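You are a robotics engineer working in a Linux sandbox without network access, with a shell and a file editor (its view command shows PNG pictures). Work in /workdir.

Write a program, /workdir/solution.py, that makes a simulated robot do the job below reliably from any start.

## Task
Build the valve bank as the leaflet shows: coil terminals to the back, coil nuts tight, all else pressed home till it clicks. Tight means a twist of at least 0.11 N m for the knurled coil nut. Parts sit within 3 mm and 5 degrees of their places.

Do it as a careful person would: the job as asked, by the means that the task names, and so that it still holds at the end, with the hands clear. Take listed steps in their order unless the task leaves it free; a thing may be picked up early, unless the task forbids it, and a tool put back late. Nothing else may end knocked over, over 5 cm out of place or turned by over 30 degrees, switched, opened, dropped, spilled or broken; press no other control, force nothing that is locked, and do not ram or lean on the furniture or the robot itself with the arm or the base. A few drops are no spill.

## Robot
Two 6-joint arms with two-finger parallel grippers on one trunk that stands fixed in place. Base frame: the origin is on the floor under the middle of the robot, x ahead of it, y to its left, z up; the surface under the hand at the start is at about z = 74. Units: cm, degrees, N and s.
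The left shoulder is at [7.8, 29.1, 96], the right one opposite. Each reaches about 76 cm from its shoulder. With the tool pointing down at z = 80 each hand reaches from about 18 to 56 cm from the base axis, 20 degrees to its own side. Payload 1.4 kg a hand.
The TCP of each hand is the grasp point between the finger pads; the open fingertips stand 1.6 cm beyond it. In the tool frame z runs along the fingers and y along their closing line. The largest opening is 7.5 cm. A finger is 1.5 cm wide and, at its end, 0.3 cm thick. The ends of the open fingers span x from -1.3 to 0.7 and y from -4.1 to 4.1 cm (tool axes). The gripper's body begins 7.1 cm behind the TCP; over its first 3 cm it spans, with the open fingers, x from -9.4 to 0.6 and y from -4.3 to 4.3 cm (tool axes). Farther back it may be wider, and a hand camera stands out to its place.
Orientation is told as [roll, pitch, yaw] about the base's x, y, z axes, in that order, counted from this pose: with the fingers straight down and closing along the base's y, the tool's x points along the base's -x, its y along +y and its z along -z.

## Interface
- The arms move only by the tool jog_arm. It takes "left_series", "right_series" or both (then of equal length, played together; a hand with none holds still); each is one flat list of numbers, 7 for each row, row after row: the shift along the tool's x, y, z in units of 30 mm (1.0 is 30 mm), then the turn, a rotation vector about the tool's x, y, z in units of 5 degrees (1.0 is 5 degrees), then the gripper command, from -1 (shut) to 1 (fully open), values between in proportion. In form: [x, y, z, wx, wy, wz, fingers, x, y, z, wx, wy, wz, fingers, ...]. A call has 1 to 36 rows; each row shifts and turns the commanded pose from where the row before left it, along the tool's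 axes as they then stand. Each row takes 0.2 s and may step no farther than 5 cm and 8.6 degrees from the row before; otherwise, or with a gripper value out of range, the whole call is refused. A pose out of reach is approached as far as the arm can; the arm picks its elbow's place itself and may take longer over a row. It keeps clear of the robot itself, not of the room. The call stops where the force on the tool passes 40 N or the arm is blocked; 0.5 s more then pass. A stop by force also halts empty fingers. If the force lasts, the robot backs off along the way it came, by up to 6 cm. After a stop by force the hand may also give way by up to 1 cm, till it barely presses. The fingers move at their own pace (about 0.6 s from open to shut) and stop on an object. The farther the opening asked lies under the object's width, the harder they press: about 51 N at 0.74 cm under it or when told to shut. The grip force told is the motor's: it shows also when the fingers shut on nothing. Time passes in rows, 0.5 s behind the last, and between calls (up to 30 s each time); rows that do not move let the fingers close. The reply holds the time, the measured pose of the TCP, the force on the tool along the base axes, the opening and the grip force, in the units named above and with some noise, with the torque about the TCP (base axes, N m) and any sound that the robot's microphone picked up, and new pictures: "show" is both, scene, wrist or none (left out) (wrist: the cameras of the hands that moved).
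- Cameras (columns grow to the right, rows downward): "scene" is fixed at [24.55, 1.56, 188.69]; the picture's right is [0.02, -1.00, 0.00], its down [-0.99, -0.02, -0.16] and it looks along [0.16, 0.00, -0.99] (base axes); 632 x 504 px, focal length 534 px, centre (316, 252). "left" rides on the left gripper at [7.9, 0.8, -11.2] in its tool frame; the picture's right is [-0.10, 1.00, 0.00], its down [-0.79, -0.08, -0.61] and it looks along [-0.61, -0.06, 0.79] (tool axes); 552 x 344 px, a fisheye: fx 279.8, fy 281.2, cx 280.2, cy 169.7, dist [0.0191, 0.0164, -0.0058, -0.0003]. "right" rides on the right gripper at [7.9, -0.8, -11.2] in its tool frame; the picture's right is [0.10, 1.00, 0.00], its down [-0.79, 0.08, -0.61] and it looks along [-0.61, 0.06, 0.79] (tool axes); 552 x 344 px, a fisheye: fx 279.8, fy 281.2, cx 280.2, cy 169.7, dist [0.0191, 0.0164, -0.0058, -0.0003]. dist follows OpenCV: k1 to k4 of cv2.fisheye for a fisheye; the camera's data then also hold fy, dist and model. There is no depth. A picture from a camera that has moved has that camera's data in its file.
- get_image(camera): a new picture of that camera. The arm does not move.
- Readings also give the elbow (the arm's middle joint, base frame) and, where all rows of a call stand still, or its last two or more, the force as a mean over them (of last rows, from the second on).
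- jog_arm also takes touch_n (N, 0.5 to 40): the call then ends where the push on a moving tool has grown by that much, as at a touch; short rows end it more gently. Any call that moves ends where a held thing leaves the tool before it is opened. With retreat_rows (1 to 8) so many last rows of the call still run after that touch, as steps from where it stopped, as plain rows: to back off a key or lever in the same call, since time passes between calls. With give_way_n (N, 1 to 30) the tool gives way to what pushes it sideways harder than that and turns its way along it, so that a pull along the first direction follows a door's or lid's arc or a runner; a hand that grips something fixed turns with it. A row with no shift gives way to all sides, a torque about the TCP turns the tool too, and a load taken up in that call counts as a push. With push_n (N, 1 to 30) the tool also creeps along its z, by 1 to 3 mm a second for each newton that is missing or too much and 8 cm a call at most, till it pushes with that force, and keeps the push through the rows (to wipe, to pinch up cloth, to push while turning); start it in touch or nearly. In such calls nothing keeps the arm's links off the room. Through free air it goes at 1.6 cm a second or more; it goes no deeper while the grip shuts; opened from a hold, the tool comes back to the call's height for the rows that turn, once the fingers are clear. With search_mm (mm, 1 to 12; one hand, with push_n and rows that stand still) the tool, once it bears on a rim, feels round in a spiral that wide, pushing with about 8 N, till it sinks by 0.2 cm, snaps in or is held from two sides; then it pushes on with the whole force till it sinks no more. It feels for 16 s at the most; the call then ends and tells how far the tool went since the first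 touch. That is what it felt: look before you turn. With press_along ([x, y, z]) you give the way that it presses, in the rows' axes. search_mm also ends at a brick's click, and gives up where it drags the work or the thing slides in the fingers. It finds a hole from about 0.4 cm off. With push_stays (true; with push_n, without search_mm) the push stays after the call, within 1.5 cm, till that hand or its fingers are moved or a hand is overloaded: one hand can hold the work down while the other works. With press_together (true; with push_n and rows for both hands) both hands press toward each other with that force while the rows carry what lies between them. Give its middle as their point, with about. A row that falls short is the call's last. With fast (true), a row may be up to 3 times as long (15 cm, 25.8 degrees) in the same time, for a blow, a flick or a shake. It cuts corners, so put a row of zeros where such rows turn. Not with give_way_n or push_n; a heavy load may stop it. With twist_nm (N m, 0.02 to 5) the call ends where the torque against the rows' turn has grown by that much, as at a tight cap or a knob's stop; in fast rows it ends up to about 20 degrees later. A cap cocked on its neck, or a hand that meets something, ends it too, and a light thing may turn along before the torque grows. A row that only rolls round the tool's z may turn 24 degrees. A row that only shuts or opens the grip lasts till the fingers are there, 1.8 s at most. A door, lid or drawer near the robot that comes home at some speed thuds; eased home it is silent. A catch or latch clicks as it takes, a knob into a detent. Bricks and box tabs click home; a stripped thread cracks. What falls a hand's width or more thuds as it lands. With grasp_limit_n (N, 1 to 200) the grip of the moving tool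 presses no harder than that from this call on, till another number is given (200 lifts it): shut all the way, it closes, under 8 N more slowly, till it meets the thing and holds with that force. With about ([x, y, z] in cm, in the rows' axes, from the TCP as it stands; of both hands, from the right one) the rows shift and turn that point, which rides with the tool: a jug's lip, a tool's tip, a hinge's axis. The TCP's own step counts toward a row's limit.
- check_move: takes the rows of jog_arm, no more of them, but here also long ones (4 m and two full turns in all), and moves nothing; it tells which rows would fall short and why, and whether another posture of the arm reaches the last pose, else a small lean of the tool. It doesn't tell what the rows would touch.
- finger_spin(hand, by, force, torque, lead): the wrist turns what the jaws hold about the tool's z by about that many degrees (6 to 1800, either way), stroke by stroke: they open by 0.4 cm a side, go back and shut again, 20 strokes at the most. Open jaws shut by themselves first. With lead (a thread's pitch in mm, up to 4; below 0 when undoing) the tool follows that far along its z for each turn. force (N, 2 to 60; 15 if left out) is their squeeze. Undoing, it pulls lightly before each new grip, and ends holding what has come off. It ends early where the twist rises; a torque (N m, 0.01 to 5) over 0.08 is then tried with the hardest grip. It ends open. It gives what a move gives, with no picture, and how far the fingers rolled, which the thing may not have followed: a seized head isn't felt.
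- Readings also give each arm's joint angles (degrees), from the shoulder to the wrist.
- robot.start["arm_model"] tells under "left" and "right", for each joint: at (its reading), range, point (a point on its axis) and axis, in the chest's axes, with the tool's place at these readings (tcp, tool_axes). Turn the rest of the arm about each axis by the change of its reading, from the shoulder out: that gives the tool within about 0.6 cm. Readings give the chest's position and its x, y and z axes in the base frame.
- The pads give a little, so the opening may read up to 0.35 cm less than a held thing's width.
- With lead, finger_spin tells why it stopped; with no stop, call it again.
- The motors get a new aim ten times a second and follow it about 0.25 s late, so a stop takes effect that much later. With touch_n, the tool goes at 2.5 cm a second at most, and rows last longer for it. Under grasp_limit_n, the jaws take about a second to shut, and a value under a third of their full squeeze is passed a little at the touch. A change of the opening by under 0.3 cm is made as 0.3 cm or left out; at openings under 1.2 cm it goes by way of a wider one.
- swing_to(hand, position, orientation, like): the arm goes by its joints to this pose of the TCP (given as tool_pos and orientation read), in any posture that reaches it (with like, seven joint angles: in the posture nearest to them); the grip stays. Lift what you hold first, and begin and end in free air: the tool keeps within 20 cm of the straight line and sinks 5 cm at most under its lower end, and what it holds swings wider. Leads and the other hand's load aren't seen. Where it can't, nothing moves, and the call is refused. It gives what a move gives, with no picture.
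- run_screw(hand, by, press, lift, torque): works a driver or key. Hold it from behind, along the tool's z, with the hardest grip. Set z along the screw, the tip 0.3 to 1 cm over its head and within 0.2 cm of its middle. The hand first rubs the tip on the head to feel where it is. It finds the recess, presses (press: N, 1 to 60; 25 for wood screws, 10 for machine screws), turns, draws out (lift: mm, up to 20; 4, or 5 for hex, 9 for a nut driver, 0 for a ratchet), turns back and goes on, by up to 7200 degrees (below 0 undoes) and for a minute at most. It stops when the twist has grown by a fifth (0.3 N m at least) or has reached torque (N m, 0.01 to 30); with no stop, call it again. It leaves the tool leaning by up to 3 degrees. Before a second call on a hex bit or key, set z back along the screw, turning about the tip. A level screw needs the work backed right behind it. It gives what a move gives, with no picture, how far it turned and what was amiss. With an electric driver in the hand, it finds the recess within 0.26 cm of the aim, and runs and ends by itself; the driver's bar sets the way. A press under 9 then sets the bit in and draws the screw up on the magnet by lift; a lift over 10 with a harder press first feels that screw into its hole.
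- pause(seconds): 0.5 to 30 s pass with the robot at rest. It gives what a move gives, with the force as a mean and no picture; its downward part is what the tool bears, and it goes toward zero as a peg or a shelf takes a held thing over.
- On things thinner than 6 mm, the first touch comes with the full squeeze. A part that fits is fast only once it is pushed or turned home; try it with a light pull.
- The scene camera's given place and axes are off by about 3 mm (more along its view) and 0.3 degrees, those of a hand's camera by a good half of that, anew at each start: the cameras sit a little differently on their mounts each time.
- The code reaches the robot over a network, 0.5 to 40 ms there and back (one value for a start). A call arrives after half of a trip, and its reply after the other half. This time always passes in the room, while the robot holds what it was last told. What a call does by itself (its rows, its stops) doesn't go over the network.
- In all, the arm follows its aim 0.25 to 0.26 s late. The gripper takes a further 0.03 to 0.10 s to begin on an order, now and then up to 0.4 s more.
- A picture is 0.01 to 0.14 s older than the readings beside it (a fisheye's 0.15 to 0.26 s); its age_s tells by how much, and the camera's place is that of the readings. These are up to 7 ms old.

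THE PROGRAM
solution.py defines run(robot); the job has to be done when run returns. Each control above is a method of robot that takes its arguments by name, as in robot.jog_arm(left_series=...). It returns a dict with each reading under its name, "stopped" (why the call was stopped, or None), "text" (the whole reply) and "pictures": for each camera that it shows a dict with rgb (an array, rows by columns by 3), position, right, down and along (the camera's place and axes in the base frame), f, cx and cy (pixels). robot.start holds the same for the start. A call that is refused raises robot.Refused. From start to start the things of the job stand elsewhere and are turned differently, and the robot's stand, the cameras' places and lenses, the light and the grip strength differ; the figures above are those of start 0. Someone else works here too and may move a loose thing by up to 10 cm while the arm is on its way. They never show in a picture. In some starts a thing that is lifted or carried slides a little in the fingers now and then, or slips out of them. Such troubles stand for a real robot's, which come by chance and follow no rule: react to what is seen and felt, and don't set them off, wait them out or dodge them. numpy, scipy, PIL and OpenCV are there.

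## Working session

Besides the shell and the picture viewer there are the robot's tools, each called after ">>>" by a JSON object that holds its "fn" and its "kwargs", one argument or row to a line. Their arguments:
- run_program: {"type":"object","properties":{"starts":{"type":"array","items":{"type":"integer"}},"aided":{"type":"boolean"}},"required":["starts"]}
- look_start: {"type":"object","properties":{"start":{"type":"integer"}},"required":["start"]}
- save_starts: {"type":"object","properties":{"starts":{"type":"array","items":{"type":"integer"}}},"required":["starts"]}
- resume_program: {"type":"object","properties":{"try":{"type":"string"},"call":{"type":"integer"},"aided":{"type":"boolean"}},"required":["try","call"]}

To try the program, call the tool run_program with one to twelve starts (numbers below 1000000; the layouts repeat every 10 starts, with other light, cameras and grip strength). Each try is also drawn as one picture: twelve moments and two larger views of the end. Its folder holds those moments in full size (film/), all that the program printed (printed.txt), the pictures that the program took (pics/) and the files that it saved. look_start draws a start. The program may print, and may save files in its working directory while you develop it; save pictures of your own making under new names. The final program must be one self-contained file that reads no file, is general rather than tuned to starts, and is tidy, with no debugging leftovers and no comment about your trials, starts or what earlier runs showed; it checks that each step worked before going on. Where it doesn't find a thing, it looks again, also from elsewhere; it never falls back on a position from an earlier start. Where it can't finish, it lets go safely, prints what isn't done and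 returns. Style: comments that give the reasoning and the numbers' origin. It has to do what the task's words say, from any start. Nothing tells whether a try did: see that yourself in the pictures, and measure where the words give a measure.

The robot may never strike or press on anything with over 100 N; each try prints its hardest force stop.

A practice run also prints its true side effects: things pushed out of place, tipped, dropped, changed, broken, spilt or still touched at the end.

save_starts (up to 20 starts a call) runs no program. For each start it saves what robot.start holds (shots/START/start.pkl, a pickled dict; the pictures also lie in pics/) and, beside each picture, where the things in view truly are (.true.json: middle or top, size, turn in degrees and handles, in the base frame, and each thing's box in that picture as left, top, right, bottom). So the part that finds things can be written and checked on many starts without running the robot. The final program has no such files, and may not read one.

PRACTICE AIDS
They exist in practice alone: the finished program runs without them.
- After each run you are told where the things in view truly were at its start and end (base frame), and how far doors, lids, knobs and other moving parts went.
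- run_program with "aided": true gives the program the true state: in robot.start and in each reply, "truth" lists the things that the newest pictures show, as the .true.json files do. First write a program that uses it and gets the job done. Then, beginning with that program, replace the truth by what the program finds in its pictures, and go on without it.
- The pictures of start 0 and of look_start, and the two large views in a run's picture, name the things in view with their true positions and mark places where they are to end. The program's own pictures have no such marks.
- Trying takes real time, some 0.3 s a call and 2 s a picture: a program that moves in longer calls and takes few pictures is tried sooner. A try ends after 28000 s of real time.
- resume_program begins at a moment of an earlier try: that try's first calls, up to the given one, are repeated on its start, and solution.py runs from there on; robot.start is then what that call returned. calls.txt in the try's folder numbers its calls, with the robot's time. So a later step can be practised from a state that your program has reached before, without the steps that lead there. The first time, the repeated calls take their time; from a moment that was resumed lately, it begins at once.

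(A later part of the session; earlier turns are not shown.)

```bash
cd /workdir; cat src/a_head.py src/b_shape.py
```

```text
"""Builds the valve bank of the leaflet with two soft arms and their hand cameras."""
import contextlib
import functools
import itertools

import cv2
import numpy as np
from scipy import fft, ndimage
from scipy.spatial import ConvexHull
from scipy.spatial.transform import Rotation

TABLE = 74.0                      # cm, the bench top (task sheet)
EX, EY, EZ = np.eye(3)


# ---------------------------------------------------------------- poses
# A pose is a 4 x 4 matrix in cm; angles are in degrees. Most helpers take stacks of them.

def turn(vector):
    vector = np.asarray(vector, float)
    flat = Rotation.from_rotvec(np.radians(vector.reshape(-1, 3))).as_matrix()
    return flat.reshape(vector.shape[:-1] + (3, 3))


def turn_of(matrix):
    return np.degrees(Rotation.from_matrix(matrix[..., :3, :3]).as_rotvec())


def pose(rotation=np.eye(3), place=(0, 0, 0)):
    rotation, place = np.asarray(rotation, float), np.asarray(place, float)
    out = np.zeros(np.broadcast_shapes(rotation.shape[:-2], place.shape[:-1]) + (4, 4))
    out[..., :3, :3], out[..., :3, 3], out[..., 3, 3] = rotation, place, 1
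    return out


def shift(*xyz):
    return pose(place=xyz[0] if len(xyz) == 1 else xyz)


def spin(axis, angle):
    return pose(turn(np.multiply.outer(angle, axis)))


def inverse(m):
    back = np.swapaxes(m[..., :3, :3], -1, -2)
    return pose(back, -(back @ m[..., :3, 3:])[..., 0])


def carry(m, points):
    """Points of a pose's own frame, in the outer frame."""
    points = np.asarray(points, float)
    return points @ np.swapaxes(m[..., :3, :3], -1, -2) + (m[..., None, :3, 3] if m.ndim > 2 else m[:3, 3])


def gap(a, b):
    """Shift and turn, in the outer axes, that lead from pose a to pose b."""
    return np.r_[b[:3, 3] - a[:3, 3], turn_of(b[:3, :3] @ a[:3, :3].T)]


def moved(m, step):
    """The pose after such a shift and turn."""
    return pose(turn(step[3:]) @ m[:3, :3], m[:3, 3] + step[:3])


def unit(v):
    return v / np.maximum(np.linalg.norm(v, axis=-1, keepdims=True), 1e-9)


def norm(v):
    return np.linalg.norm(v, axis=-1)


class Snag(Exception):
    """A step did not work out; the caller looks again and tries anew."""



# ---------------------------------------------------------------- shapes
# Typical RGB of each material beside the bench's, and how much its log brightness varies with light and gloss.
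PAINTS = {"bench": (149, 165, 177, 0.2), "black": (52, 53, 54, 0.42), "hole": (28, 28, 28, 0.65),
          "grey": (92, 93, 94, 0.3), "white": (220, 219, 215, 0.25), "cream": (188, 185, 176, 0.33),
          "steel": (150, 151, 152, 0.48), "brass": (132, 111, 58, 0.42), "blue": (60, 95, 162, 0.28),
          "green": (68, 148, 93, 0.28), "yellow": (228, 186, 66, 0.24), "orange": (220, 122, 76, 0.26),
          "red": (160, 55, 52, 0.28), "paper": (172, 171, 168, 0.15)}
PAINT = {name: k for k, name in enumerate(PAINTS)}
COLOUR = np.log(np.array([p[:3] for p in PAINTS.values()], np.float32) + 25)
SIDES = [(0, 1, 2), (4, 6, 5), (0, 4, 1), (2, 3, 6), (0, 2, 4), (1, 5, 3)]
RIMS = np.array([(a, a | bit) for a in range(8) for bit in (1, 2, 4) if not a & bit])


def wedge(paint, *levels):
    """A six-sided block between two rectangles, each given as (x range, y range, z)."""
    return paint, np.array([(x, y, z) for xs, ys, z in levels for y in sorted(ys) for x in sorted(xs)], float)


def box(paint, xs, ys, zs):
    return wedge(paint, (xs, ys, zs[0]), (xs, ys, zs[1]))


def peg(paint, radius, zs, x=0.0, y=0.0):
    return paint, np.array([x, y, radius, *zs], float)


def both(half):
    return -half, half


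class Solid:
    """A rigid shape of blocks and upright cylinders."""

    def __init__(self, *pieces):
        blocks, pegs = [[p for p in pieces if p[1].ndim == n] for n in (2, 1)]
        self.paints = np.array([PAINT[p[0]] for p in blocks + pegs])
        self.corners = np.array([p[1] for p in blocks]).reshape(-1, 8, 3)
        self.pegs = np.array([p[1] for p in pegs]).reshape(-1, 5)
        a, b, c = np.moveaxis(self.corners[:, SIDES], 2, 0)
        self.normals = unit(np.cross(c - a, b - a)).reshape(-1, 3)
        self.offsets = (self.normals * a.reshape(-1, 3)).sum(axis=1)
        self.points = np.vstack([self.outline(np.array([99.0, 0, 0]), 0.25)[0], self.corners.reshape(-1, 3)])
        self.middle = (self.points.min(axis=0) + self.points.max(axis=0)) / 2
        self.radius = norm(self.points - self.middle).max() + 0.05

    def cast(self, eyes, rays):
        """Distance to each ray's first hit (inf for none), the paint there and a number for the face."""
        eyes, rays = np.atleast_2d(eyes), np.where(np.abs(rays) < 1e-7, 1e-7, rays)
        rate = (rays @ self.normals.T).reshape(len(rays), -1, 6) + 1e-12
        reach = (self.offsets - eyes @ self.normals.T).reshape(len(eyes), -1, 6) / rate
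        entry = np.where(rate < 0, reach, -np.inf)
        near, face, far = entry.max(axis=2), entry.argmax(axis=2), np.where(rate > 0, reach, np.inf).min(axis=2)
        off, flat = eyes[:, None, :2] - self.pegs[:, :2], (rays[:, :2] ** 2).sum(axis=1)[:, None]
        along = off[..., 0] * rays[:, :1] + off[..., 1] * rays[:, 1:2]
        square = along ** 2 - flat * ((off ** 2).sum(axis=2) - self.pegs[:, 2] ** 2)
        root = np.sqrt(np.maximum(square, 0))
        low, high = [(self.pegs[:, k] - eyes[:, 2:]) / rays[:, 2:] for k in (3, 4)]
        mantle, lid = np.where(square > 0, (-along - root) / flat, np.inf), np.minimum(low, high)
        near, face = np.hstack([near, np.maximum(mantle, lid)]), np.hstack([face, mantle > lid])
        far = np.hstack([far, np.minimum((root - along) / flat, np.maximum(low, high))])
        near[(near > far) | (near < 0)] = np.inf
        piece, ray = near.argmin(axis=1), np.arange(len(rays))
        return near[ray, piece], self.paints[piece], face[ray, piece]

    def outline(self, eye, step):
        """Points and directions along all edges, and along the cylinders' contours as seen from the eye."""
        ends, points, ways = [self.corners[:, RIMS].reshape(-1, 2, 3)], [], []
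        for x, y, radius, low, high in self.pegs:
            angle = np.linspace(0, 2 * np.pi, max(8, int(2 * np.pi * radius / step)), endpoint=False) + 0.1
            ring = np.column_stack([np.cos(angle), np.sin(angle), 0 * angle])
            for z in (low, high) if high - low > 0.05 else (high,):
                points.append(ring * radius + [x, y, z])
                ways.append(np.cross(EZ, ring))
            spread = np.arccos(radius / max(np.hypot(eye[0] - x, eye[1] - y), radius))
            angles = np.arctan2(eye[1] - y, eye[0] - x) + np.array([spread, -spread])
            ends.append([[(x + radius * np.cos(a), y + radius * np.sin(a), z) for z in (low, high)] for a in angles])
        ends = np.vstack(ends)
        span = ends[:, 1] - ends[:, 0]
        counts = np.where(norm(span) < 0.12, 0, np.maximum(norm(span) // step, 1)).astype(int)
        line = np.repeat(np.arange(len(ends)), counts)
        share = (np.arange(len(line)) - (np.cumsum(counts) - counts)[line] + 0.5) / counts[line]
        return np.vstack(points + [ends[line, 0] + span[line] * share[:, None]]), np.vstack(ways + [unit(span[line])])


def trace(things, eye, rays):
    """As Solid.cast, for a list of (solid, pose) and rays from one eye; the bench lies behind it all."""
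    best, paints, faces = np.full(len(rays), np.inf), np.zeros(len(rays), int), np.full(len(rays), -1)
    for solid, place in things:
        to = carry(place, solid.middle) - eye
        close = np.flatnonzero(to @ to - (rays @ to) ** 2 < solid.radius ** 2)
        for some in np.array_split(close, len(close) // 4000 + 1) if len(close) else []:
            far, paint, face = solid.cast(carry(inverse(place), eye), rays[some] @ place[:3, :3])
            wins = far < best[some]
            best[some[wins]], paints[some[wins]], faces[some[wins]] = far[wins], paint[wins], face[wins]
    return best, paints, faces


# All sizes were measured by fitting these shapes to close-up pictures. Each frame is that of the finished
# bank: x to the back, y to the left, z up from the thing's underside.
DECK, PIN = 3.6, 0.8                                         # the manifold's top and its pins
END_PORTS = [(2.41, -14.78), (-2.35, -14.78), (2.04, 14.98), (-2.72, 14.98)]      # right and left, back and front
BODY, TUBE, TIP, FRONT_PORT = 2.8, 2.4, 6.0, -2.7            # a valve's top, its tube's place and tip, its port
COIL, NUT = 2.6, 1.2                                         # heights
COLOURS = ["blue", "green", "yellow", "orange", "black"]     # the stations from the left, as the leaflet shows
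STATIONS = [9.6, 4.8, 0.0, -4.8, -9.6]


def manifold_shape():
    pieces = [box("white", both(4.54), both(12.32), (0.6, DECK)), box("black", both(5.01), both(19.93), (0.1, 0.6))]
    for side in (1, -1):
        pieces.append(box("grey", both(4.73), (side * 12.32, side * 17.54), (0.6, DECK + 0.02)))
        pieces += [peg("steel", 0.5, (0.6, 0.75), x, side * 18.8) for x in both(3.8)]
    for port in END_PORTS:
        pieces += [peg("brass", 0.82, (DECK, DECK + 0.03), *port), peg("hole", 0.5, (DECK, DECK + 0.035), *port)]
    for paint, y in zip(COLOURS, STATIONS):
        pieces += [peg("black", 0.34, (DECK, DECK + 0.01), x - 0.05, y) for x in (-1, 0, 1)]
        pieces += [peg("steel", 0.4, (DECK, DECK + PIN), -2.34, y), peg("steel", 0.25, (DECK, DECK + 0.66), 2.05, y),
                   box(paint, (-4.55, -3.95), (y - 1.4, y + 1.4), (DECK - 2.21, DECK + 0.01))]
    return Solid(*pieces)


def valve_shape(paint):
    ports = [peg(ring, radius, (BODY, BODY + rise), x) for x in (FRONT_PORT, -0.8)
             for ring, radius, rise in (("white", 0.67, 0.01), ("hole", 0.39, 0.02))]
    return Solid(box("black", both(3.8), both(1.1), (0, 0.9)), box(paint, both(3.8), both(1.1), (0.9, BODY)),
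                 box(paint, (0.47, 1.0), both(1.08), (BODY, 3.1)), peg("steel", 0.39, (BODY, 5.3), TUBE),
                 peg("steel", 0.36, (5.3, TIP), TUBE), *ports)


def turned_shape(*steps):
    """A stack of cylinders, each given as paint, radius and the height of its top."""
    return Solid(*[peg(paint, radius, (low, high)) for (paint, radius, high), low in zip(steps, [0] + [s[2] for s in steps])])


def finger_shape(width):
    """The two wedge fingers at an opening, in the tool's frame."""
    # Place along z, the far edge's x, and the thickness; the camera's side is flat, at x = 0.63.
    levels = [(-6.3, -6.0, 2.4), (-5.11, -4.87, 2.3), (-1.1, -2.52, 0.67), (1.46, -0.63, 0.245)]
    return Solid(*[wedge("black", *[((x, 0.63), (side * width / 2, side * (width / 2 + thick)), z) for z, x, thick in pair])
                   for side in (1, -1) for pair in zip(levels, levels[1:])])


RAIL = Solid(box("black", (-9.4, 1.2), both(5.0), (-12.0, -6.3)))


class Kind:
    """A kind of thing: its shape, its most telling paint, and its poses at rest with its middle over the origin.

    downs are the ways, in its own frame, that may point down; the first few (usual) are the common ones.
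    """

    def __init__(self, name, paint, solid, downs=(-EZ,), usual=1, round_=False):
        self.name, self.paint, self.solid, self.usual, self.round = name, paint, solid, usual, round_
        self.downs, self.rests, self.bulk = unit(np.array(downs, float)), [], ConvexHull(solid.points).volume
        for down in self.downs:
            axis = np.cross(EZ, down) if abs(down[2]) < 0.999 else EX
            rest = spin(unit(axis), np.degrees(np.arccos(-down[2])))
            middle, low = carry(rest, solid.middle), carry(rest, solid.points)[:, 2].min()
            self.rests.append(shift(-middle[0], -middle[1], -low) @ rest)

    def rest_of(self, place):
        return int(np.argmax(-self.downs @ place[2, :3]))


PLATFORM = Kind("platform", "black", Solid(box("black", (-9.0, 16.3), both(44.0), (TABLE, 85.5))))     # the robot's own
MANIFOLD = Kind("manifold", "white", manifold_shape())
RACK = Kind("rack", "white", Solid(box("white", both(4.35), both(7.5), (0, 2.0)),
                                   *[peg("grey", 0.4, (2.0, 2.01), x, y) for x in both(2.68) for y in (-5.25, 0, 5.25)]))
LEAFLET = Kind("leaflet", "paper", Solid(wedge("paper", ((0, 0.4), both(20.8), 0), ((15.0, 15.4), both(20.8), 26.2))))
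VALVES = [Kind(c + " valve", c, valve_shape(c), [-EZ, EY, -EY, EX, -EX, (-3.2, 0, 5.85)], 3) for c in COLOURS[:4]]
PLATE = Kind("plate", "black", Solid(box("black", both(3.8), both(1.1), (0, 1.78)),
                                     box("white", (-3.45, -2.62), both(0.81), (1.78, 1.79))), [-EZ, EY, -EY, EZ, EX, -EX])
COIL_KIND = Kind("coil", "black", Solid(box("black", both(1.3), both(1.07), (0.03, 2.55)), peg("hole", 0.47, (2.55, 2.56)),
                                        peg("hole", 0.47, (0.02, 0.03)), box("white", (1.3, 2.08), both(0.76), (0.8, 2.54)),
                                        *[box("brass", (2.08, 2.68), (y - 0.05, y + 0.05), (1.35, 1.87)) for y in both(0.4)]),
                 [-EZ, EY, -EY, EZ, -EX])
NUT_KIND = Kind("nut", "hole", Solid(peg("steel", 0.7, (0, 0.25)), peg("steel", 1.0, (0.25, NUT)),
                                     peg("hole", 0.41, (-0.01, NUT + 0.01))), [-EZ, EX, EZ], round_=True)
OVER = shift(0, 0, NUT) @ spin(EX, 180)                      # turns a nut over, so that its collar is on the other side
STOPPER = Kind("stopper", "red", turned_shape(("steel", 0.25, 1.02), ("red", 0.635, 2.8)), [EX, EZ], round_=True)
SILENCER = Kind("silencer", "cream", turned_shape(("steel", 0.39, 1.4), ("blue", 0.88, 1.9), ("cream", 0.88, 4.96)),
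                [EX, EZ], round_=True)
NIPPLE = Kind("nipple", "brass", turned_shape(("steel", 0.39, 1.4), ("brass", 0.87, 3.2), ("brass", 0.52, 3.85),
                                              ("brass", 0.36, 4.28), ("brass", 0.48, 5.02)), [EX], round_=True)
GAUGE = Kind("gauge", "white", turned_shape(("steel", 0.39, 1.25), ("brass", 0.65, 2.25), ("black", 1.95, 4.17), ("white", 1.78, 4.18)),
             [-EZ, (2.25, 0, -1.56), EX, EZ], 2, round_=True)
```

```bash
cd /workdir; cat src/c_see.py
```

```text
# ---------------------------------------------------------------- pictures

class Picture:
    """A picture and its camera (pinhole or fisheye)."""

    def __init__(self, data, camera=None):
        self.rgb = data["rgb"]
        axes = Rotation.from_matrix(np.column_stack([data["right"], data["down"], data["along"]]))
        self.pose = pose(axes.as_matrix(), data["position"]) if camera is None else camera
        self.focal = np.array([data["f"], data.get("fy", data["f"])])
        self.centre = np.array([data["cx"], data["cy"]]) - 0.5
        self.bend = np.array(data["dist"]) if data.get("model") == "fisheye" else None
        self.blurred = {}

    def stretch(self, angle):
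        return 1 + angle ** 2 * np.polyval(self.bend[::-1], angle ** 2)

    def pixels(self, points):
        """Pixels of points in the camera's frame."""
        if self.bend is None:
            return points[..., :2] / points[..., 2:] * self.focal + self.centre
        angle = np.arctan2(norm(points[..., :2]), points[..., 2])[..., None]
        return unit(points[..., :2]) * angle * self.stretch(angle) * self.focal + self.centre

    def project(self, points):
        return self.pixels(carry(inverse(self.pose), points))

    def rays(self, pixels):
        """Directions of pixels in the camera's frame."""
        flat = (np.asarray(pixels, float) - self.centre) / self.focal
        if self.bend is None:
            return unit(np.concatenate([flat, np.ones_like(flat[..., :1])], axis=-1))
        angle = radius = norm(flat)[..., None]
        for _ in range(4):
            angle = radius / self.stretch(angle)
        return np.concatenate([unit(flat) * np.sin(angle), np.cos(angle)], axis=-1)

    def on_level(self, pixels, z):
        way = self.rays(pixels) @ self.pose[:3, :3].T
        return self.pose[:3, 3] + way * (z - self.pose[2, 3]) / way[..., 2:]

    def smooth(self, sigma):
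        if sigma not in self.blurred:
            self.blurred[sigma] = cv2.GaussianBlur(self.rgb.astype(np.float32), (0, 0), sigma)
        return self.blurred[sigma]


def sample(image, pixels):
    """Interpolated values of an image at an array of pixels."""
    flat = pixels.reshape(-1, 2).astype(np.float32)
    grid = np.resize(flat, (len(flat) // 512 + 1, 512, 2))
    out = cv2.remap(image, grid[..., 0], grid[..., 1], cv2.INTER_LINEAR, borderMode=cv2.BORDER_REPLICATE)
    return out.reshape((-1,) + image.shape[2:])[:len(flat)].reshape(pixels.shape[:-1] + image.shape[2:])



class Edges:
    """The visible edges of some things in a picture: points, pixels, normals and expected changes of colour."""

    def __init__(self, picture, things, others, spacing):
        eye, points, ways = picture.pose[:3, 3], [], []
        for solid, place in things:
            local = carry(inverse(place), eye)
            p, w = solid.outline(local, spacing * norm(solid.points - local).min() / picture.focal[0])
            points.append(carry(place, p))
            ways.append(w @ place[:3, :3].T)
        points, ways, scene = np.vstack(points), np.vstack(ways), things + others
        pixels = picture.project(points)
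        keep = ((pixels > 4) & (pixels < np.array(picture.rgb.shape[1::-1]) - 5)).all(axis=1)
        keep[keep] = trace(scene, eye, unit(points[keep] - eye))[0] > norm(points[keep] - eye) - 0.06
        points, pixels = points[keep], pixels[keep]
        normals = unit((picture.project(points + 0.01 * ways[keep]) - pixels)[:, ::-1] * [-1, 1])
        (far_a, a, face_a), (far_b, b, face_b), (_, before, _), (_, beyond, _) = [
            trace(scene, eye, picture.rays(pixels + k * normals) @ picture.pose[:3, :3].T) for k in (-1.3, 1.3, -4, 4)]
        change = COLOUR[b] - COLOUR[a]
        # Steel mirrors its surroundings and may look lighter or darker than what lies beside it.
        sure = (norm(change) > 0.45) & (((a != PAINT["steel"]) & (b != PAINT["steel"])) | (norm(change) > 1.7))
        crease = (face_a != face_b) | (np.abs(np.minimum(far_a, 999) - np.minimum(far_b, 999)) > 0.5)
        # An edge right beside something nearer, or a faint one beside a bold one, would be taken for that.
        keep = np.abs(np.minimum(far_a, far_b) - norm(points - eye)) < 0.7
        keep &= sure | (((a != b) | crease) & (before == a) & (beyond == b))
        self.points, self.pixels, self.normals = points[keep], pixels[keep], normals[keep]
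        self.sure, self.change = sure[keep], unit(change[keep])

    def response(self, steps):
        """How well colour steps (edges by places by RGB) match what each edge should show."""
        return np.where(self.sure[:, None], np.einsum("esc,ec->es", steps, self.change), 0.7 * norm(steps))

    def measure(self, picture, reach):
        """Pixels along each normal to the best matching edge within reach, and its strength from 0 to 1."""
        along = np.arange(-reach - 1, reach + 1.01, 0.5)
        lines = self.pixels[:, None] + along[:, None] * self.normals[:, None]
        aside = (self.normals[:, ::-1] * [-1, 1])[:, None]
        values = sum(sample(picture.smooth(0.6), lines + k * aside) for k in (-1, 0, 1)) / 3
        r = self.response((values[:, 4:] - values[:, :-4]) / (values.mean(axis=1, keepdims=True) + 25))
        peaks = (r[:, 1:-1] >= r[:, :-2]) & (r[:, 1:-1] > r[:, 2:])
        merit = peaks * np.sqrt(np.maximum(r[:, 1:-1], 0)) * np.exp(-0.75 * (along[3:-3] / reach) ** 2)
        best, edge = merit.argmax(axis=1) + 1, np.arange(len(r))
        before, top, after = r[edge, best - 1], r[edge, best], r[edge, best + 1]
        offsets = along[best + 2] + 0.25 * (before - after) / np.minimum(before - 2 * top + after, -1e-6)
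        strength = np.clip((top - 0.04) / 0.25, 0, 1) * (merit.max(axis=1) > 0)
        return np.where(strength > 0, offsets, 0), strength

    def vote(self, picture, reach):
        """As measure, but for the shift and turn of the whole outline that matches best."""
        logs = np.log(picture.smooth(1.5) + 25)
        slopes = [cv2.Sobel(logs, -1, 1, 0) / 8, cv2.Sobel(logs, -1, 0, 1) / 8]
        grid = np.arange(-reach, reach + 0.1, 2.0)
        shifts = np.stack(np.meshgrid(grid, grid), axis=-1).reshape(-1, 2)
        swirl = (self.pixels - self.pixels.mean(axis=0))[:, ::-1] * [-1, 1]
        best, turns = (-np.inf, None), int(0.07 * norm(swirl).mean() * min(1, reach / 30) / 3)
        for k in range(-turns, turns + 1):
            moves = shifts + (swirl * 3 * k / norm(swirl).mean())[:, None]
            steps = sum(sample(slopes[a], self.pixels[:, None] + moves) * self.normals[:, a, None, None] for a in (0, 1))
            votes = np.clip(self.response(steps), -0.1, 0.12) * np.where(self.sure, 1, 0.5)[:, None]
            score = votes.mean(axis=0) * (1 - 0.15 * (norm(shifts) / reach) ** 2)
            if score.max() > best[0]:
                best = score.max(), moves[:, score.argmax()]
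        return (best[1] * self.normals).sum(axis=1), np.ones(len(self.pixels))


def spread(*sigmas, axes=np.eye(3)):
    """Covariance of a pose that is known to so many cm and degrees along the given axes."""
    frame = np.kron(np.eye(2), axes[:3, :3])
    return frame @ np.diag(np.square(sigmas)) @ frame.T


class Fit:
    """Moves a rigid group of things about a centre until its edges match a picture.

    doubt is the covariance of that motion; reach is how many pixels off the first guess may be.
    Gives the motion, the weight of what was seen, and the share of the edges that matched.
    """

    def __init__(self, picture, things, others, centre, doubt, reach=10, spacing=4, guess=(0, 0, 0)):
        def motion(s):
            return moved(shift(centre), s) @ shift(-centre)

        step, prior, fine = np.r_[guess, 0.0, 0, 0], np.linalg.inv(doubt), [4, 2.5, 2]
        self.motion, self.weight, self.share, self.count = motion(step), np.zeros((6, 6)), 0.0, 0
        for stage, width in enumerate(([reach, 7] if reach > 20 else [reach] if reach > 4 else []) + fine):
            voting = stage == 0 and reach > 4
            edges = Edges(picture, [(s, self.motion @ p) for s, p in things], others, spacing * (1 + voting * reach / 30))
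            if len(edges.points) < 10:
                return
            offsets, strength = (edges.vote if voting else edges.measure)(picture, width)
            points, goal = carry(inverse(self.motion), edges.points), edges.pixels + offsets[:, None] * edges.normals
            for k in range(5):
                misses = np.array([((picture.project(carry(motion(step + d), points)) - goal) * edges.normals).sum(axis=1)
                                   for d in np.vstack([np.zeros(6), 1e-3 * np.eye(6)])])
                miss, slope = misses[0], (misses[1:] - misses[0]).T / 1e-3
                # Neighbouring points err alike, so each counts as if it were good to 1.5 px only.
                trust = strength / 2.25 / (1 + (miss / (99 if voting else max(0.6, width / 2 * 0.7 ** k))) ** 2) ** 2
                self.weight = slope.T @ (slope * trust[:, None])
                damping = np.diag([4, 4, 4, 1, 1, 1.0]) * voting
                step = step - np.linalg.solve(self.weight + prior + damping, slope.T @ (trust * miss) + prior @ step)
            self.motion = motion(step)
        self.step, self.edges, self.matched = step, edges, strength * (np.abs(miss) < 1)
        self.share, self.count = self.matched.mean(), len(miss)


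def lattice(centre, half, pitch):
    """Level grid of points, rows along x, reaching at least half cm each way."""
    steps = np.arange(-int(half / pitch), int(half / pitch) + 1) * pitch
    return np.stack(np.meshgrid(steps, steps, [0.0], indexing="ij"), axis=-1)[:, :, 0] + centre


def tone(logs):
    """Brightness, and two colour differences that shade hardly changes."""
    return logs.mean(axis=-1), np.stack([logs[..., 0] - logs[..., 1], logs[..., 2] - logs[..., 1]], axis=-1)


class Finder:
    """Finds things that rest on the bench by the colours that a picture shows against the known ones."""

    def __init__(self, picture, known, bench):
        self.picture, self.known, self.bench, self.eye = picture, known, bench, picture.pose[:3, 3]
        # The bare bench serves as the grey card for this picture's exposure and colour cast.
        spots = picture.on_level(lattice([picture.centre[0], picture.centre[1], 0], 310, 10)[..., :2], TABLE).reshape(-1, 3)
        spots = spots[self.in_view(spots) & bench(spots)]
        spots = spots[np.isinf(trace(known, self.eye, unit(spots - self.eye))[0])]
        seen = sample(picture.smooth(1.0), picture.project(spots)) if len(spots) > 20 else [PAINTS["bench"][:3]]
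        self.gain = np.float32(PAINTS["bench"][:3] / np.median(seen, axis=0))

    def in_view(self, points):
        pixels = self.picture.project(points)
        return ((pixels > 1) & (pixels < np.array(self.picture.rgb.shape[1::-1]) - 2)).all(axis=-1)

    def evidence(self, points, top, kind):
        """Log odds, for each paint, that a point shows it on a kind of thing rather than what is known to lie there."""
        seen = sample(self.picture.smooth(0.5), self.picture.project(points))
        light, hue = tone(np.log(seen * self.gain + 25))
        hue *= np.clip((235 - seen.min(axis=-1, keepdims=True)) / 20, 0, 1)          # burnt-out pixels have no hue
        likely = []
        for (*_, gloss), mean_light, mean_hue in zip(PAINTS.values(), *tone(COLOUR)):
            # Shade and sheen wash a colour out, but hardly shift it sideways.
            way, grain = unit(mean_hue + 1e-4), 0.01 + 2.5 / np.exp(mean_light)
            along, across = np.hypot(grain, 0.26 * norm(mean_hue)), np.hypot(grain, 0.08 * norm(mean_hue))
            off = hue - mean_hue * np.clip(1 - 1.4 * (light - mean_light), 0.5, 1.05)[..., None]
            far = ((light - mean_light) / gloss) ** 2 + (off @ way / along) ** 2 + (off @ (way[::-1] * [1, -1]) / across) ** 2
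            likely.append((1 + far / 6) ** -4.5 / (gloss * along * across) + 2.0)
        likely, rays = np.array(likely, np.float32), unit(points - self.eye)
        far, paint, _ = [a.reshape(light.shape) for a in trace(self.known, self.eye, rays.reshape(-1, 3))]
        # What is known may be a little off its place, or in shade.
        near = ndimage.maximum_filter(paint == np.arange(len(PAINTS))[:, None, None], (1, 3, 3))
        likely[0] = behind = np.maximum((likely * near).max(axis=0), 0.1 * likely.max(axis=0) * np.isfinite(far))
        odds = np.clip(np.log(likely / (0.9 * behind + 0.1 * likely[1:].mean(axis=0))), -3, 4)
        # A nut hardly differs from the bench but for its hole, which is darker than all of the ring round it.
        pitch = norm(points[0, 1] - points[0, 0])
        ring = np.abs(norm(lattice(0, 0.7 + pitch, pitch)) - 0.68) < pitch / 2
        dip = np.clip(ndimage.minimum_filter(light, footprint=ring) - light - 0.05, 0, 0.5)
        odds[PAINT["hole"]] += 30 * dip * ~near[[PAINT["hole"], PAINT["black"], PAINT["grey"]]].any(axis=0)
        if kind is NUT_KIND:
            # On its edge it mirrors the bench's own colour, but is patchy where the bench is smooth.
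            even = cv2.medianBlur(np.uint8(np.clip(100 * light - 320, 0, 255)), 2 * int(2 / pitch) + 1) / 100 + 3.2
            patchy = ndimage.gaussian_filter(np.abs(light - even) * (odds[PAINT["steel"]] > -2), 0.15 / pitch)
            bare = ~ndimage.maximum_filter(np.isfinite(far), 2 * int(0.6 / pitch) + 1)
            odds[PAINT["steel"]] += 25 * np.clip(patchy - 0.025, 0, 0.1) * bare
        hidden = np.isfinite(far) & (self.eye[2] + np.minimum(far, 999) * rays[..., 2] > top) | near[PAINT["paper"]]
        foot = self.eye + rays * ((TABLE - self.eye[2]) / rays[..., 2:])
        return odds * (self.in_view(points) & ~hidden & self.bench(foot))

    def search(self, kind, around, reach, rests=None, yaws=None, level=TABLE):
        """The best pose within reach of a spot, with its score (log odds times cm²) and that score per cm²."""
        solid, best = kind.solid, (-np.inf, 0.0, None)
        pitch = min(solid.radius ** 0.7 / 7.5, 0.5)
        for k in range(len(kind.rests)) if rests is None else rests:
            rest = kind.rests[k]
            height = carry(rest, solid.points)[:, 2].max()
            centre = np.array([around[0], around[1], level + height / 2])
            tries = np.arange(0, 360, 7.5 if solid.radius > 2.5 else 15) if yaws is None else yaws
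            poses = shift(around[0], around[1], level) @ spin(EZ, np.array(tries[:1] if kind.round and abs(rest[2, 2]) > 0.99 else tries, float)) @ rest
            tips = carry(poses, solid.points[::7]) - self.eye
            half = min(np.abs(self.eye + tips * (centre[2] - self.eye[2]) / tips[..., 2:] - centre).max() + 3 * pitch, 3 * solid.radius)
            rays = unit(lattice(centre, half, pitch) - self.eye)
            size, back = len(rays), inverse(poses)
            far, paints, _ = solid.cast(np.repeat(carry(back, self.eye[None])[:, 0], size ** 2, axis=0),
                                        (rays.reshape(-1, 3) @ poses[:, :3, :3]).reshape(-1, 3))
            inside, paints = np.isfinite(far).reshape(-1, size, size), paints.reshape(-1, size, size)
            paints = np.where(inside, paints, np.where(ndimage.maximum_filter(inside, (1, 5, 5)), 0, -1))
            used = np.unique(paints[paints >= 0])
            odds = self.evidence(lattice(centre, half + reach, pitch), level + 0.8 * height, kind)[used]
            shape, count = (fft.next_fast_len(odds.shape[1]),) * 2, odds.shape[1] - size + 1
            masks = (paints[:, None] == used[:, None, None]).astype(np.float32)
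            # Small features (a hole, a label, a tube) tell the most, so they count more than their area.
            masks *= np.where(used > 0, np.clip(inside.sum() / masks.sum(axis=(0, 2, 3)) / 3, 1, 2.5), 1)[:, None, None]
            scores = fft.irfft2((fft.rfft2(odds.astype(np.float32), shape) * fft.rfft2(masks, shape).conj()).sum(axis=1), shape)
            # An uncommon way of lying has to match clearly better than a common one.
            scores = scores[:, :count, :count] * pitch ** 2 * (1 if k < kind.usual else 0.7)
            yaw, i, j = np.unravel_index(scores.argmax(), scores.shape)
            if scores.max() > best[0]:
                offset = (np.array([i, j]) - (count - 1) / 2) * pitch
                best = scores.max(), scores.max() / max(inside[yaw].sum() * pitch ** 2, 1), shift(*offset, 0) @ poses[yaw]
        return best

    def identify(self, thing, reach, level):
        """The pose of a part near where it was (or None), and the share of its outline that shows there.

        Colours tell where it is, but the outline which way up it lies.
        """
        kind = thing.kind
        found = [self.search(kind, thing.middle, reach, [k], level=level) for k in range(len(kind.rests))]
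        best, top = (-1.0, None, 0.0), max(score for score, _, _ in found)
        for score, match, place in sorted(found, key=lambda f: -f[0]):
            if match > 0.2 and score > 0.5 * top:
                if kind is NUT_KIND and kind.rest_of(place) == 1 and place[:3, 2] @ thing.pose[:3, 2] < 0:
                    place = place @ OVER                # on its edge it looks the same either way round
                slack = spread(0.3, 0.3, 0.4, 1, 1, 8)
                fit = Fit(self.picture, [(kind.solid, place)], self.known, carry(place, kind.solid.middle), slack, 7, 2.5)
                as_before = kind.rest_of(place) == kind.rest_of(thing.pose)
                merit = fit.share * fit.count / (fit.count + 20) + 0.4 * score / top + 0.07 * as_before
                log('      rest',kind.rest_of(place),score,match,fit.share,fit.count) #DEBUG
                best = (merit, place, fit.share) if merit > best[0] else best
        return best[1:]

    def seeds(self, kind, paint, centre, reach):
        """The spots of about a kind's size that are richest in a paint, best first."""
        points = lattice([centre[0], centre[1], TABLE + 1.2], reach, 0.3)
        odds = np.maximum(self.evidence(points, TABLE + 9, kind)[PAINT[paint]], 0)
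        # Taking off the wider surroundings keeps patches of glare from ranking high.
        rich = np.subtract(*[ndimage.gaussian_filter(odds, kind.solid.radius * k) for k in (1.2, 4)])
        peaks = np.argwhere((rich == ndimage.maximum_filter(rich, 5)) & (rich > 0.05))
        return [points[i, j] for i, j in sorted(peaks, key=lambda p: -rich[tuple(p)])]
```

```bash
cd /workdir; cat src/e_arm.py
```

```text
# ---------------------------------------------------------------- the arms
# Link lengths, from robot.start["arm_model"]: the shoulder is 2 cm off the first joint's axis,
# then come the upper arm, the cranked forearm, the wrist link and the TCP, 4.41 cm off the roll axis.
SHOULDER, UPPER, FORE, WRIST = 2.0, 26.4, np.array([24.5, 6.0]), 7.4
TCP = pose([[0, 0, 1], [0, 1, 0], [-1, 0, 0]], [16.63, 0, -4.41])
DOWN = pose(np.diag([-1.0, 1.0, -1.0]))             # the tool pose that reads [0, 0, 0]
JOINTS = [0, 1, 3, 4, 5, 6]                         # the third of the seven readings is a dummy
# Degrees by which each joint stops short of its aim (friction), and its droop, as the readings show them.
STICK = np.array([0.25, 1.35, 0.95, 0.75, 0.78, 0.82])
DROOP = np.array([0.0, 0.25, 0.2, 0.0, 0.0, 0.0])
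# Share of that lag by which a link trails its own motor, as the hand camera shows it; of any more lag, FLEX.
GIVE, FLEX = np.array([0.50, 0.06, 0.05, 0.18, 0.25, 0.52]), 0.08
# A pulse of one row starts to move a wrist joint at this many degrees, and moves it by this share of the rest.
PULSE_START, PULSE_GAIN = np.array([1.6, 1.25, 1.15]), np.array([0.68, 0.45, 0.45])
SPRING = np.array([80.0, 80, 80, 11, 10, 7])              # N m per radian that the aim leads, from the force readings
PARK = np.array([95.0, -5.0, 105.0, 75.0, 0.0, 0.0])   # pointing sideways, out of the scene camera's way


class Arm:
    """One arm: kinematics, moves that allow for friction, and a running estimate of its true pose.

    Joint angles are kept with the signs of the right arm and with the wrist's 90 degrees taken off.
    """

    def __init__(self, robot, side):
        self.robot, self.side = robot, side
        model, chest = robot.start["arm_model"][side], np.array(robot.start["chest position"])
        mirror = np.sign(model["axis"][0][2])
        self.signs = np.array([mirror, 1, 1, 1, -mirror, mirror])
        self.zero = np.array([0, 0, 0, 0, 90.0, 0])
        self.limits = np.sort((np.array(model["range"])[JOINTS].T - self.zero) * self.signs, axis=0)
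        self.base = chest + [model["point"][0][0], model["point"][0][1], model["point"][1][2]]
        self.outward = np.sign(self.base[1])
        self.grip, self.q, self.heard, self.halted = 1.0, None, "", ""
        self.pops = []                                          # where the hand was when a push fit came out
        self.fits = [] #DEBUG
        self.edges = np.array([-STICK, STICK]) - DROOP          # how far the aim must lead to move a joint either way
        self.pulses = np.array([PULSE_START, PULSE_START])
        # Unknowns of the true pose and their spread: 6 joint offsets, sag of three joints, GIVE's error,
        # the shoulder's place, the camera's mount, and a remainder that holds only near the last look.
        self.spread = np.r_[1.0, 1.0, 1.5, 2.0, 1.5, 3.0, [0.08, 0.15, 0.5], [0.15, 0.04, 0.04, 0.1, 0.15, 0.15],
                            [0.6] * 3, [0.15] * 3, [0.2] * 3, [0.12] * 3, [0.25] * 3]
        self.errors, self.doubt = np.zeros(len(self.spread)), np.diag(self.spread ** 2)
        self.note(robot.start)
        self.aim = self.q.copy()
        self.aim_pose = self.read.copy()
        self.mount = inverse(self.read) @ Picture(robot.start["pictures"][side]).pose

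    def frames(self, q):
        """Poses of the six joints and of the TCP."""
        q = np.asarray(q, float)
        out = [shift(self.base) @ spin(EZ, q[..., 0])]
        for link, axis, angle in (((SHOULDER, 0, 0), EY, q[..., 1]), ((0, 0, UPPER), EY, q[..., 2] - 90),
                                  ((FORE[0], 0, FORE[1]), EY, q[..., 3]), ((WRIST, 0, 0), EZ, q[..., 4]),
                                  ((0, 0, 0), EX, q[..., 5])):
            out.append(out[-1] @ pose(turn(np.multiply.outer(angle, axis)), link))
        return out + [out[-1] @ TCP]

    def forward(self, q):
        return self.frames(q)[-1]

    def jacobian(self, q):
        """cm and degrees at the TCP for each degree of each joint."""
        frames = np.array(self.frames(q))
        axes = frames[np.arange(6), :3, [2, 1, 1, 1, 2, 0]]
        return np.vstack([np.radians(np.cross(axes, frames[6, :3, 3] - frames[:6, :3, 3])).T, axes.T])

    def solve(self, tool):
        """Joint angles (elbow up) for TCP poses; NaN where the arm is too short."""
        hand = tool @ inverse(TCP)
        wrist = hand[..., :3, 3] - self.base
        q1 = np.degrees(np.arctan2(wrist[..., 1], wrist[..., 0]))
        r = turn(np.multiply.outer(-q1, EZ)) @ hand[..., :3, :3]
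        pitch = np.arctan2(-r[..., 2, 0], r[..., 0, 0])
        q5 = np.degrees(np.arcsin(np.clip(r[..., 1, 0], -1, 1)))
        q6 = np.degrees(np.arctan2(-r[..., 1, 2], r[..., 1, 1]))
        out = norm(wrist[..., :2]) - SHOULDER - WRIST * np.cos(pitch)
        up = wrist[..., 2] + WRIST * np.sin(pitch)
        fore, crank = norm(FORE), np.arctan2(FORE[0], FORE[1])
        cosine = (out ** 2 + up ** 2 - UPPER ** 2 - fore ** 2) / (2 * UPPER * fore)
        bend = np.arccos(np.where(np.abs(cosine) < 1, cosine, np.nan))
        q2 = np.degrees(np.arctan2(out, up) - np.arctan2(fore * np.sin(bend), UPPER + fore * np.cos(bend)))
        q3 = np.degrees(bend - crank) + 90
        return np.stack([q1, q2, q3, np.degrees(pitch) - q2 - q3 + 90, q5, q6], axis=-1)

    def room(self, q):
        """Degrees left to the nearest joint limit; the elbow's is where it is nearly straight."""
        low = np.maximum(self.limits[0], [-125, -30, 20, -88, -70, -118])
        high = np.minimum(self.limits[1], [125, 118, 150, 88, 70, 118])
        return np.nan_to_num(np.minimum(q - low, high - q), nan=-99).min(axis=-1)

    # -- the true pose

    def bias(self, q, errors):
        """What the links' angles have beyond the readings; the sag grows with each joint's lever."""
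        reach = np.radians(np.cumsum(q[..., 1:4], axis=-1))
        lever = np.stack([9 * np.sin(reach[..., 0]) + 5 * np.sin(reach[..., 1]), 5 * np.sin(reach[..., 1]),
                          np.sin(reach[..., 2])], axis=-1)
        out = np.broadcast_to(errors[:6], q.shape).copy()
        out[..., 1:4] += (errors[6:9] + [0.06, 0.1, 0.5]) * lever
        return out

    def true_pose(self, q, lag=0.0, errors=None):
        e = self.errors if errors is None else errors
        play = np.clip(lag, -1.4 * STICK, 1.4 * STICK)
        tool = self.forward(q + self.bias(q, e) + (GIVE + e[9:15]) * play + FLEX * (lag - play))
        return pose(turn(e[27:30]) @ tool[..., :3, :3], tool[..., :3, 3] + e[15:18] + e[24:27])

    def lens(self, errors=None):
        """The camera in the tool's frame."""
        return moved(self.mount, (self.errors if errors is None else errors)[18:24])

    @property
    def tool(self):
        return self.true_pose(self.q, self.q - self.aim)

    def joints_for(self, tool):
        """The readings at which the tool truly has this pose."""
        e = self.errors
        links = self.solve(pose(turn(-e[27:30]) @ tool[..., :3, :3], tool[..., :3, 3] - e[15:18] - e[24:27]))
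        return links - self.bias(links - self.bias(links, e), e)

    def observe(self, picture, things, others, centre, slack, guess=(0, 0, 0), carried=False, least=0.35):
        """Fits things in a picture, and shares what is amiss between the arm's unknowns and their own slack.

        This is a Kalman update. It gives the fit, whose motion then leads to the things' true poses, or None.
        """
        tool = self.tool

        def seen(e):
            now = self.true_pose(self.q, self.q - self.aim, e)
            motion = picture.pose @ inverse(now @ self.lens(e)) @ (now @ inverse(tool) if carried else np.eye(4))
            return gap(shift(centre), motion @ shift(centre))

        picture.pose = tool @ self.lens()
        slope = np.array([seen(self.errors + 1e-3 * d) for d in np.eye(len(self.errors))]).T / 1e-3
        doubt = slope @ self.doubt @ slope.T + slack
        reach = np.clip(2.5 * np.sqrt(np.trace(doubt[:3, :3])) * picture.focal[0] / norm(centre - picture.pose[:3, 3]), 5, 44)
        size = max(solid.radius for solid, _ in things)
        fit, ray = None, unit(centre - picture.pose[:3, 3])
        # Distance shows only as size, so a poor fit is tried again from nearer and from farther.
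        for depth in (0, -0.9, 0.9):
            if fit is None or fit.share < 0.55:
                again = Fit(picture, things, others, centre, doubt, 7 if np.any(guess) else reach, np.clip(size, 2, 5), guess + depth * ray)
                fit = again if fit is None or again.share > fit.share + 0.08 else fit
        log('      obs',len(things),round(size,1),'reach',round(reach),'share',round(fit.share,2),fit.count,getattr(fit,'step',None)); self.fits.append(fit) #DEBUG
        if fit.share < least or fit.count < 20:
            return None
        gain = self.doubt @ slope.T @ np.linalg.inv(doubt)
        self.errors = self.errors + gain @ fit.step
        self.doubt = self.doubt - gain @ (doubt - np.linalg.inv(np.linalg.inv(doubt) + fit.weight)) @ gain.T
        before, picture.pose = picture.pose, self.tool @ self.lens()
        fit.motion = picture.pose @ inverse(before) @ fit.motion
        return fit

    def note(self, reply):
        """Takes in a reply's readings."""
        self.reply, side = reply, self.side
        self.width = reply[side + "_grip_width"]
        sounds = " ".join(line for line in reply["text"].splitlines() if line.startswith("heard"))
        self.heard += sounds
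        self.pops += [reply[side + "_tool_pos"]] * ("pop" in sounds)
        if extra(reply) and self.q is not None: log('   !!',extra(reply)) #DEBUG
        rotation = Rotation.from_euler("xyz", reply[side + "_orientation"], degrees=True).as_matrix()
        self.read = pose(rotation, reply[side + "_tool_pos"]) @ DOWN
        q = (np.array(reply[side + "_joint angles"])[JOINTS] - self.zero) * self.signs
        # The joints are told to 0.1 degree only; the pose, told to 0.1 mm, refines them.
        slope, trust = self.jacobian(q), np.diag([9.0, 9, 9, 1, 1, 1])
        q = q + np.linalg.solve(slope.T @ trust @ slope + np.eye(6), slope.T @ trust @ gap(self.forward(q), self.read))
        if self.q is not None:
            # The remainder fades over some 20 degrees of joint travel.
            keep = np.ones(len(self.errors))
            keep[24:] = np.exp(-norm(q - self.q) / 20)
            self.errors = self.errors * keep
            self.doubt = self.doubt * np.outer(keep, keep) + np.diag(self.spread ** 2 * (1 - keep ** 2))
        self.q = q

    # -- moving

    def send(self, aims, grip=None, rest=0, **options):
        """Plays joint aims as rows, then rest rows that stand still."""
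        self.grip = self.grip if grip is None else grip
        rows, poses = [], [self.aim_pose]
        for tool in list(self.forward(np.array(aims))) if len(aims) else []:
            step = inverse(poses[-1]) @ tool
            rows.append(np.r_[step[:3, 3] / 3, turn_of(step) / 5, self.grip])
            poses.append(tool)
        rows += [np.r_[np.zeros(6), self.grip]] * rest
        poses += poses[-1:] * rest
        for first in range(0, len(rows), 36):
            series = [round(float(v), 5) for row in rows[first:first + 36] for v in row]
            self.note(self.robot.jog_arm(**{self.side + "_series": series}, **options))
            text = self.reply["text"]
            self.halted = self.reply["stopped"] or ("short" if "commanded pose is now" in text or "out of reach" in text else "")
            if self.halted or "push_n" in options:
                return self.reset_aim()
            self.aim_pose = poses[min(first + 36, len(rows))]
            self.aim = self.solve(self.aim_pose)

    def reset_aim(self):
        """Sets the commanded pose anew, by a swing to where the tool already is.

        A stop or a push leaves that pose unknown, and over some hundred rows it drifts by millimetres.
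        """
        aim = self.forward(self.slack())
        angles = Rotation.from_matrix((aim @ DOWN)[:3, :3]).as_euler("xyz", degrees=True)
        try:
            self.note(self.robot.swing_to(hand=self.side, position=aim[:3, 3].tolist(), orientation=angles.tolist(),
                                          like=self.reply[self.side + "_joint angles"]))
        except self.robot.Refused:
            log('   REFUSED swing') #DEBUG
            aim = self.read if self.halted else self.aim_pose
        self.aim_pose, self.aim = aim, self.solve(aim)

    def follow(self, path, speed=4.0, push=0.0, **options):
        """Runs through joint postures, leading each joint by its friction. speed is in cm a row, push in N downward."""
        aims, q, lead = [], self.q, np.clip(self.aim - self.q, *self.edges)
        for goal in path:
            probe = self.forward(np.linspace(q, goal, 7))
            length = 6 * max(norm(np.diff(probe[:, :3, 3], axis=0)).max() / speed,
                             norm(turn_of(inverse(probe[:-1]) @ probe[1:])).max() / min(2 * speed, 7.0))
            count = max(1, int(np.ceil(length)))
            # A joint that hardly has to move is left as it is.
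            lead = np.where(np.abs(goal - q) > 0.1, self.lead(goal - q), lead)
            aims += list(np.linspace(q, goal, count + 1)[1:] + lead + self.springs(goal, -push * EZ, np.zeros(3)))
            q, way = goal, goal - q
        self.send(self.paced(aims), **options)
        if not self.halted and not push:
            # The lag scatters from move to move, so the rule follows it only slowly.
            self.edges += 0.12 * (self.aim - self.q - self.edges) * np.array([way < -0.3, way > 0.3])
            self.edges = np.clip(self.edges, *np.array([[-2 * STICK, 0.3 * STICK], [-0.3 * STICK, 2 * STICK]]) - DROOP)

    def lead(self, way):
        return np.where(way > 0, self.edges[1], self.edges[0])

    def paced(self, aims):
        """The aims within the joints' ranges and split into steps that a row may take."""
        out = [self.aim]
        for aim in np.clip(aims, np.maximum(self.limits[0] + 0.5, [-180, -90, 16, -90, -90, -180]), self.limits[1] - 0.5):
            step = gap(*self.forward(np.array([out[-1], aim])))
            count = int(max(norm(step[:3]) / 4.7, norm(step[3:]) / 8.1)) + 1
            out += list(np.linspace(out[-1], aim, count + 1)[1:])
        return out[1:]

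    def line(self, goal, step=1.0):
        """Joint postures along the straight line to a true TCP pose."""
        start = self.true_pose(self.q)
        way = gap(start, goal)
        count = int(max(norm(way[:3]) / step, norm(way[3:]) / (8 * step))) + 1
        path = self.joints_for(np.array([moved(start, way * k / count) for k in range(1, count + 1)]))
        if self.room(path).min() < -3:
            raise Snag("out of reach")
        return path

    def slope_at(self, point, q=None):
        """As jacobian, for a point that rides with the tool."""
        q = self.q if q is None else q
        slope = self.jacobian(q)
        slope[:3] += np.radians(np.cross(slope[3:].T, self.true_pose(q)[:3, :3] @ point)).T
        return slope

    def springs(self, q, force, point):
        """The lag at which the motors push a point that rides with the tool with a force (N along the base's axes)."""
        return np.degrees(force @ np.degrees(self.slope_at(point, q)[:3]) / 100 / SPRING) if force.any() else np.zeros(6)

    def slack(self):
        """The aim midway between the friction's edges, at which the aim's own scatter stirs no joint."""
        return self.q + self.edges.mean(axis=0)

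    def over(self, goal, point, height):
        """The pose from which the shoulder alone swings a point of the tool down by height cm to the goal."""
        q = self.joints_for(goal)
        if self.room(q) < -3:
            raise Snag("out of reach")
        return self.true_pose(q + np.eye(6)[1] * height / self.slope_at(point, q)[2, 1])

    def raised(self, tool, height):
        """The pose straight above, as the shoulder and the wrist's pitch reach it while the elbow stays as it is."""
        q = self.joints_for(tool)
        if self.room(q) < -3:
            raise Snag("out of reach")
        for _ in range(4):
            q[[1, 3]] += np.linalg.lstsq(self.jacobian(q)[:3, [1, 3]], height / 4 * EZ, rcond=None)[0]
        return self.true_pose(q)

    def poise(self, goal, point, height, level, within, twist):
        """Stops height cm (give or take level) above a goal, where the shoulder alone swings a point onto its place.

        The big joints stick and jump by millimetres, so the last of the miss is taken out with pulses of the wrist.
        twist is the turn about the vertical, in degrees, that does no harm. Tells whether the hand had to move.
        """
        over = self.over(goal, point, max(height, 0.5))
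        trust, runs = np.diag(np.array([within, within, np.inf, 2.0, 2.0, twist]) ** -2.0), 0
        boost = 0.0
        for k in range(12):
            slope = self.slope_at(point)
            miss = gap(self.true_pose(self.q) @ shift(point), goal @ shift(point))
            high, arc = -miss[2] - height, slope[:, 1] / slope[2, 1]
            miss, wrist = miss - arc * miss[2], slope[:, 3:] - np.outer(arc, slope[2, 3:])
            log('      poise',high+height,miss,self.aim-self.q) #DEBUG
            aside = norm(miss[:2]) > within * (1 + k // 4 / 3) or abs(miss[5]) > twist
            if runs < 3 and (abs(high) > 2.5 or norm(miss[:2]) > 0.8 or norm(miss[3:5]) > 3 + runs):
                runs += 1
                self.follow(self.line(over), 1.0, rest=3)
            elif high < -level or high > level and not aside:
                # Short swings tend to fall short by 1 to 3 mm.
                boost = np.clip(boost * (boost * high > 0) + 0.1 * np.sign(high), -0.5, 0.5)
                self.lower(high + boost, point)
                self.relax()
            elif aside:
                self.pulse(np.linalg.solve(wrist.T @ trust @ wrist + 0.3 * np.eye(3), wrist.T @ trust @ miss))
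            else:
                break
            if self.halted:
                raise Snag("the arm was stopped")
        return k > 0

    def pulse(self, step):
        """Moves the wrist joints a little by a brief kick of their aims, and learns how hard a kick each needs."""
        step = np.clip(step, -1.3, 1.3) * (np.abs(step) > 0.06)
        way, before = ((step > 0).astype(int), np.arange(3)), self.q
        kick = np.sign(step) * self.pulses[way] + step / PULSE_GAIN
        self.send(self.paced([self.slack() + np.r_[0, 0, 0, kick], self.slack() + np.r_[0, 0, 0, step]]))
        short = np.sign(step) * (step - (self.q - before)[3:])
        self.pulses[way] = np.clip(self.pulses[way] + 0.55 * short, 0.7, 3.2)
        log('      pulse',step,self.q-before,self.pulses.ravel()) #DEBUG

    def lower(self, depth, point):
        """Swings down by the shoulder alone; what the tool meets stops it softly, at about 3 N for each cm too many."""
        step = depth / -self.slope_at(point)[2, 1]
        aims = np.tile(self.slack(), (int(abs(depth) / 0.6) + 2, 1))
        aims[:, 1] = self.q[1] + self.lead(step)[1] + np.linspace(0, step, len(aims))
        b=self.q #DEBUG
        self.send(self.paced(aims), rest=1)
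        log('      lower',depth,step,self.q-b,self.edges[:,1]) #DEBUG

    def relax(self):
        """Takes all push off, so that nothing jumps when the hand lets go; a loaded arm springs back in stages."""
        for _ in range(3):
            before = self.q
            self.send(self.paced([self.slack()]))
            if np.abs(self.q - before).max() < 0.3:
                break

    def pressing(self, force, point):
        """The aim that pushes a point that rides with the tool down with so many N."""
        lag = self.springs(self.q, -force * EZ, point)
        return self.q + lag + np.where(np.abs(lag) > 0.2, self.lead(lag), 0)

    def press(self, point, forces):
        """Pushes down harder step by step, till something clicks home or the arm can give no more."""
        for force in forces:
            if self.clicked() or self.width < 0.3 and self.thing:
                break
            aim = self.pressing(force, point)
            self.send(self.paced([aim]), rest=1)
            log('      press',force,carry(self.tool,point),self.reply[self.side+'_ft_force'],self.width,self.heard,self.halted) #DEBUG
            # A stem binds if the push is a little aslant; swaying it round by 3 N finds the straight one.
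            if force >= 20 and not self.clicked() and not self.halted:
                self.send(self.paced(np.vstack([aim + self.springs(self.q, 3 * spin(EZ, ROUND[::2])[:, :3, 0], point), aim])), rest=1)
                log('      press',force+100,carry(self.tool,point),self.reply[self.side+'_ft_force'],self.width,self.heard,self.halted) #DEBUG
            if self.halted:
                break

    def clicked(self):
        return "snap" in self.heard or "click" in self.heard

    def open(self, width):
        self.send([], grip=min(width / 3.75 - 1, 1.0), rest=3)

    def shut(self, force=200):
        self.send([], grip=-1.0, rest=3, grasp_limit_n=force)

    def look(self):
        """A picture at rest, with the best estimate of the camera's pose."""
        self.reset_aim()
        self.send([], rest=1, show="wrist")
        pictures = self.reply["pictures"] or self.robot.get_image(camera=self.side)["pictures"]
        # Even at rest, the play in the joints lets the remainder drift a little from look to look.
        self.doubt[24:, 24:] += np.diag((0.15 * self.spread[24:]) ** 2)
        picture = Picture(pictures[self.side], self.tool @ self.lens())
        self.fits=[]; REC.append(dict(tag=TAG[0],t=self.reply['time'],side=self.side,held=getattr(self,'held',None),pic=small(pictures[self.side]),pose=picture.pose,tool=self.tool,q=self.q,aim=self.aim,width=self.width,truth=self.reply.get('truth'),fits=self.fits,errors=self.errors)); log('    look',len(REC)-1,TAG[0],self.reply['time']) #DEBUG
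        return picture
```

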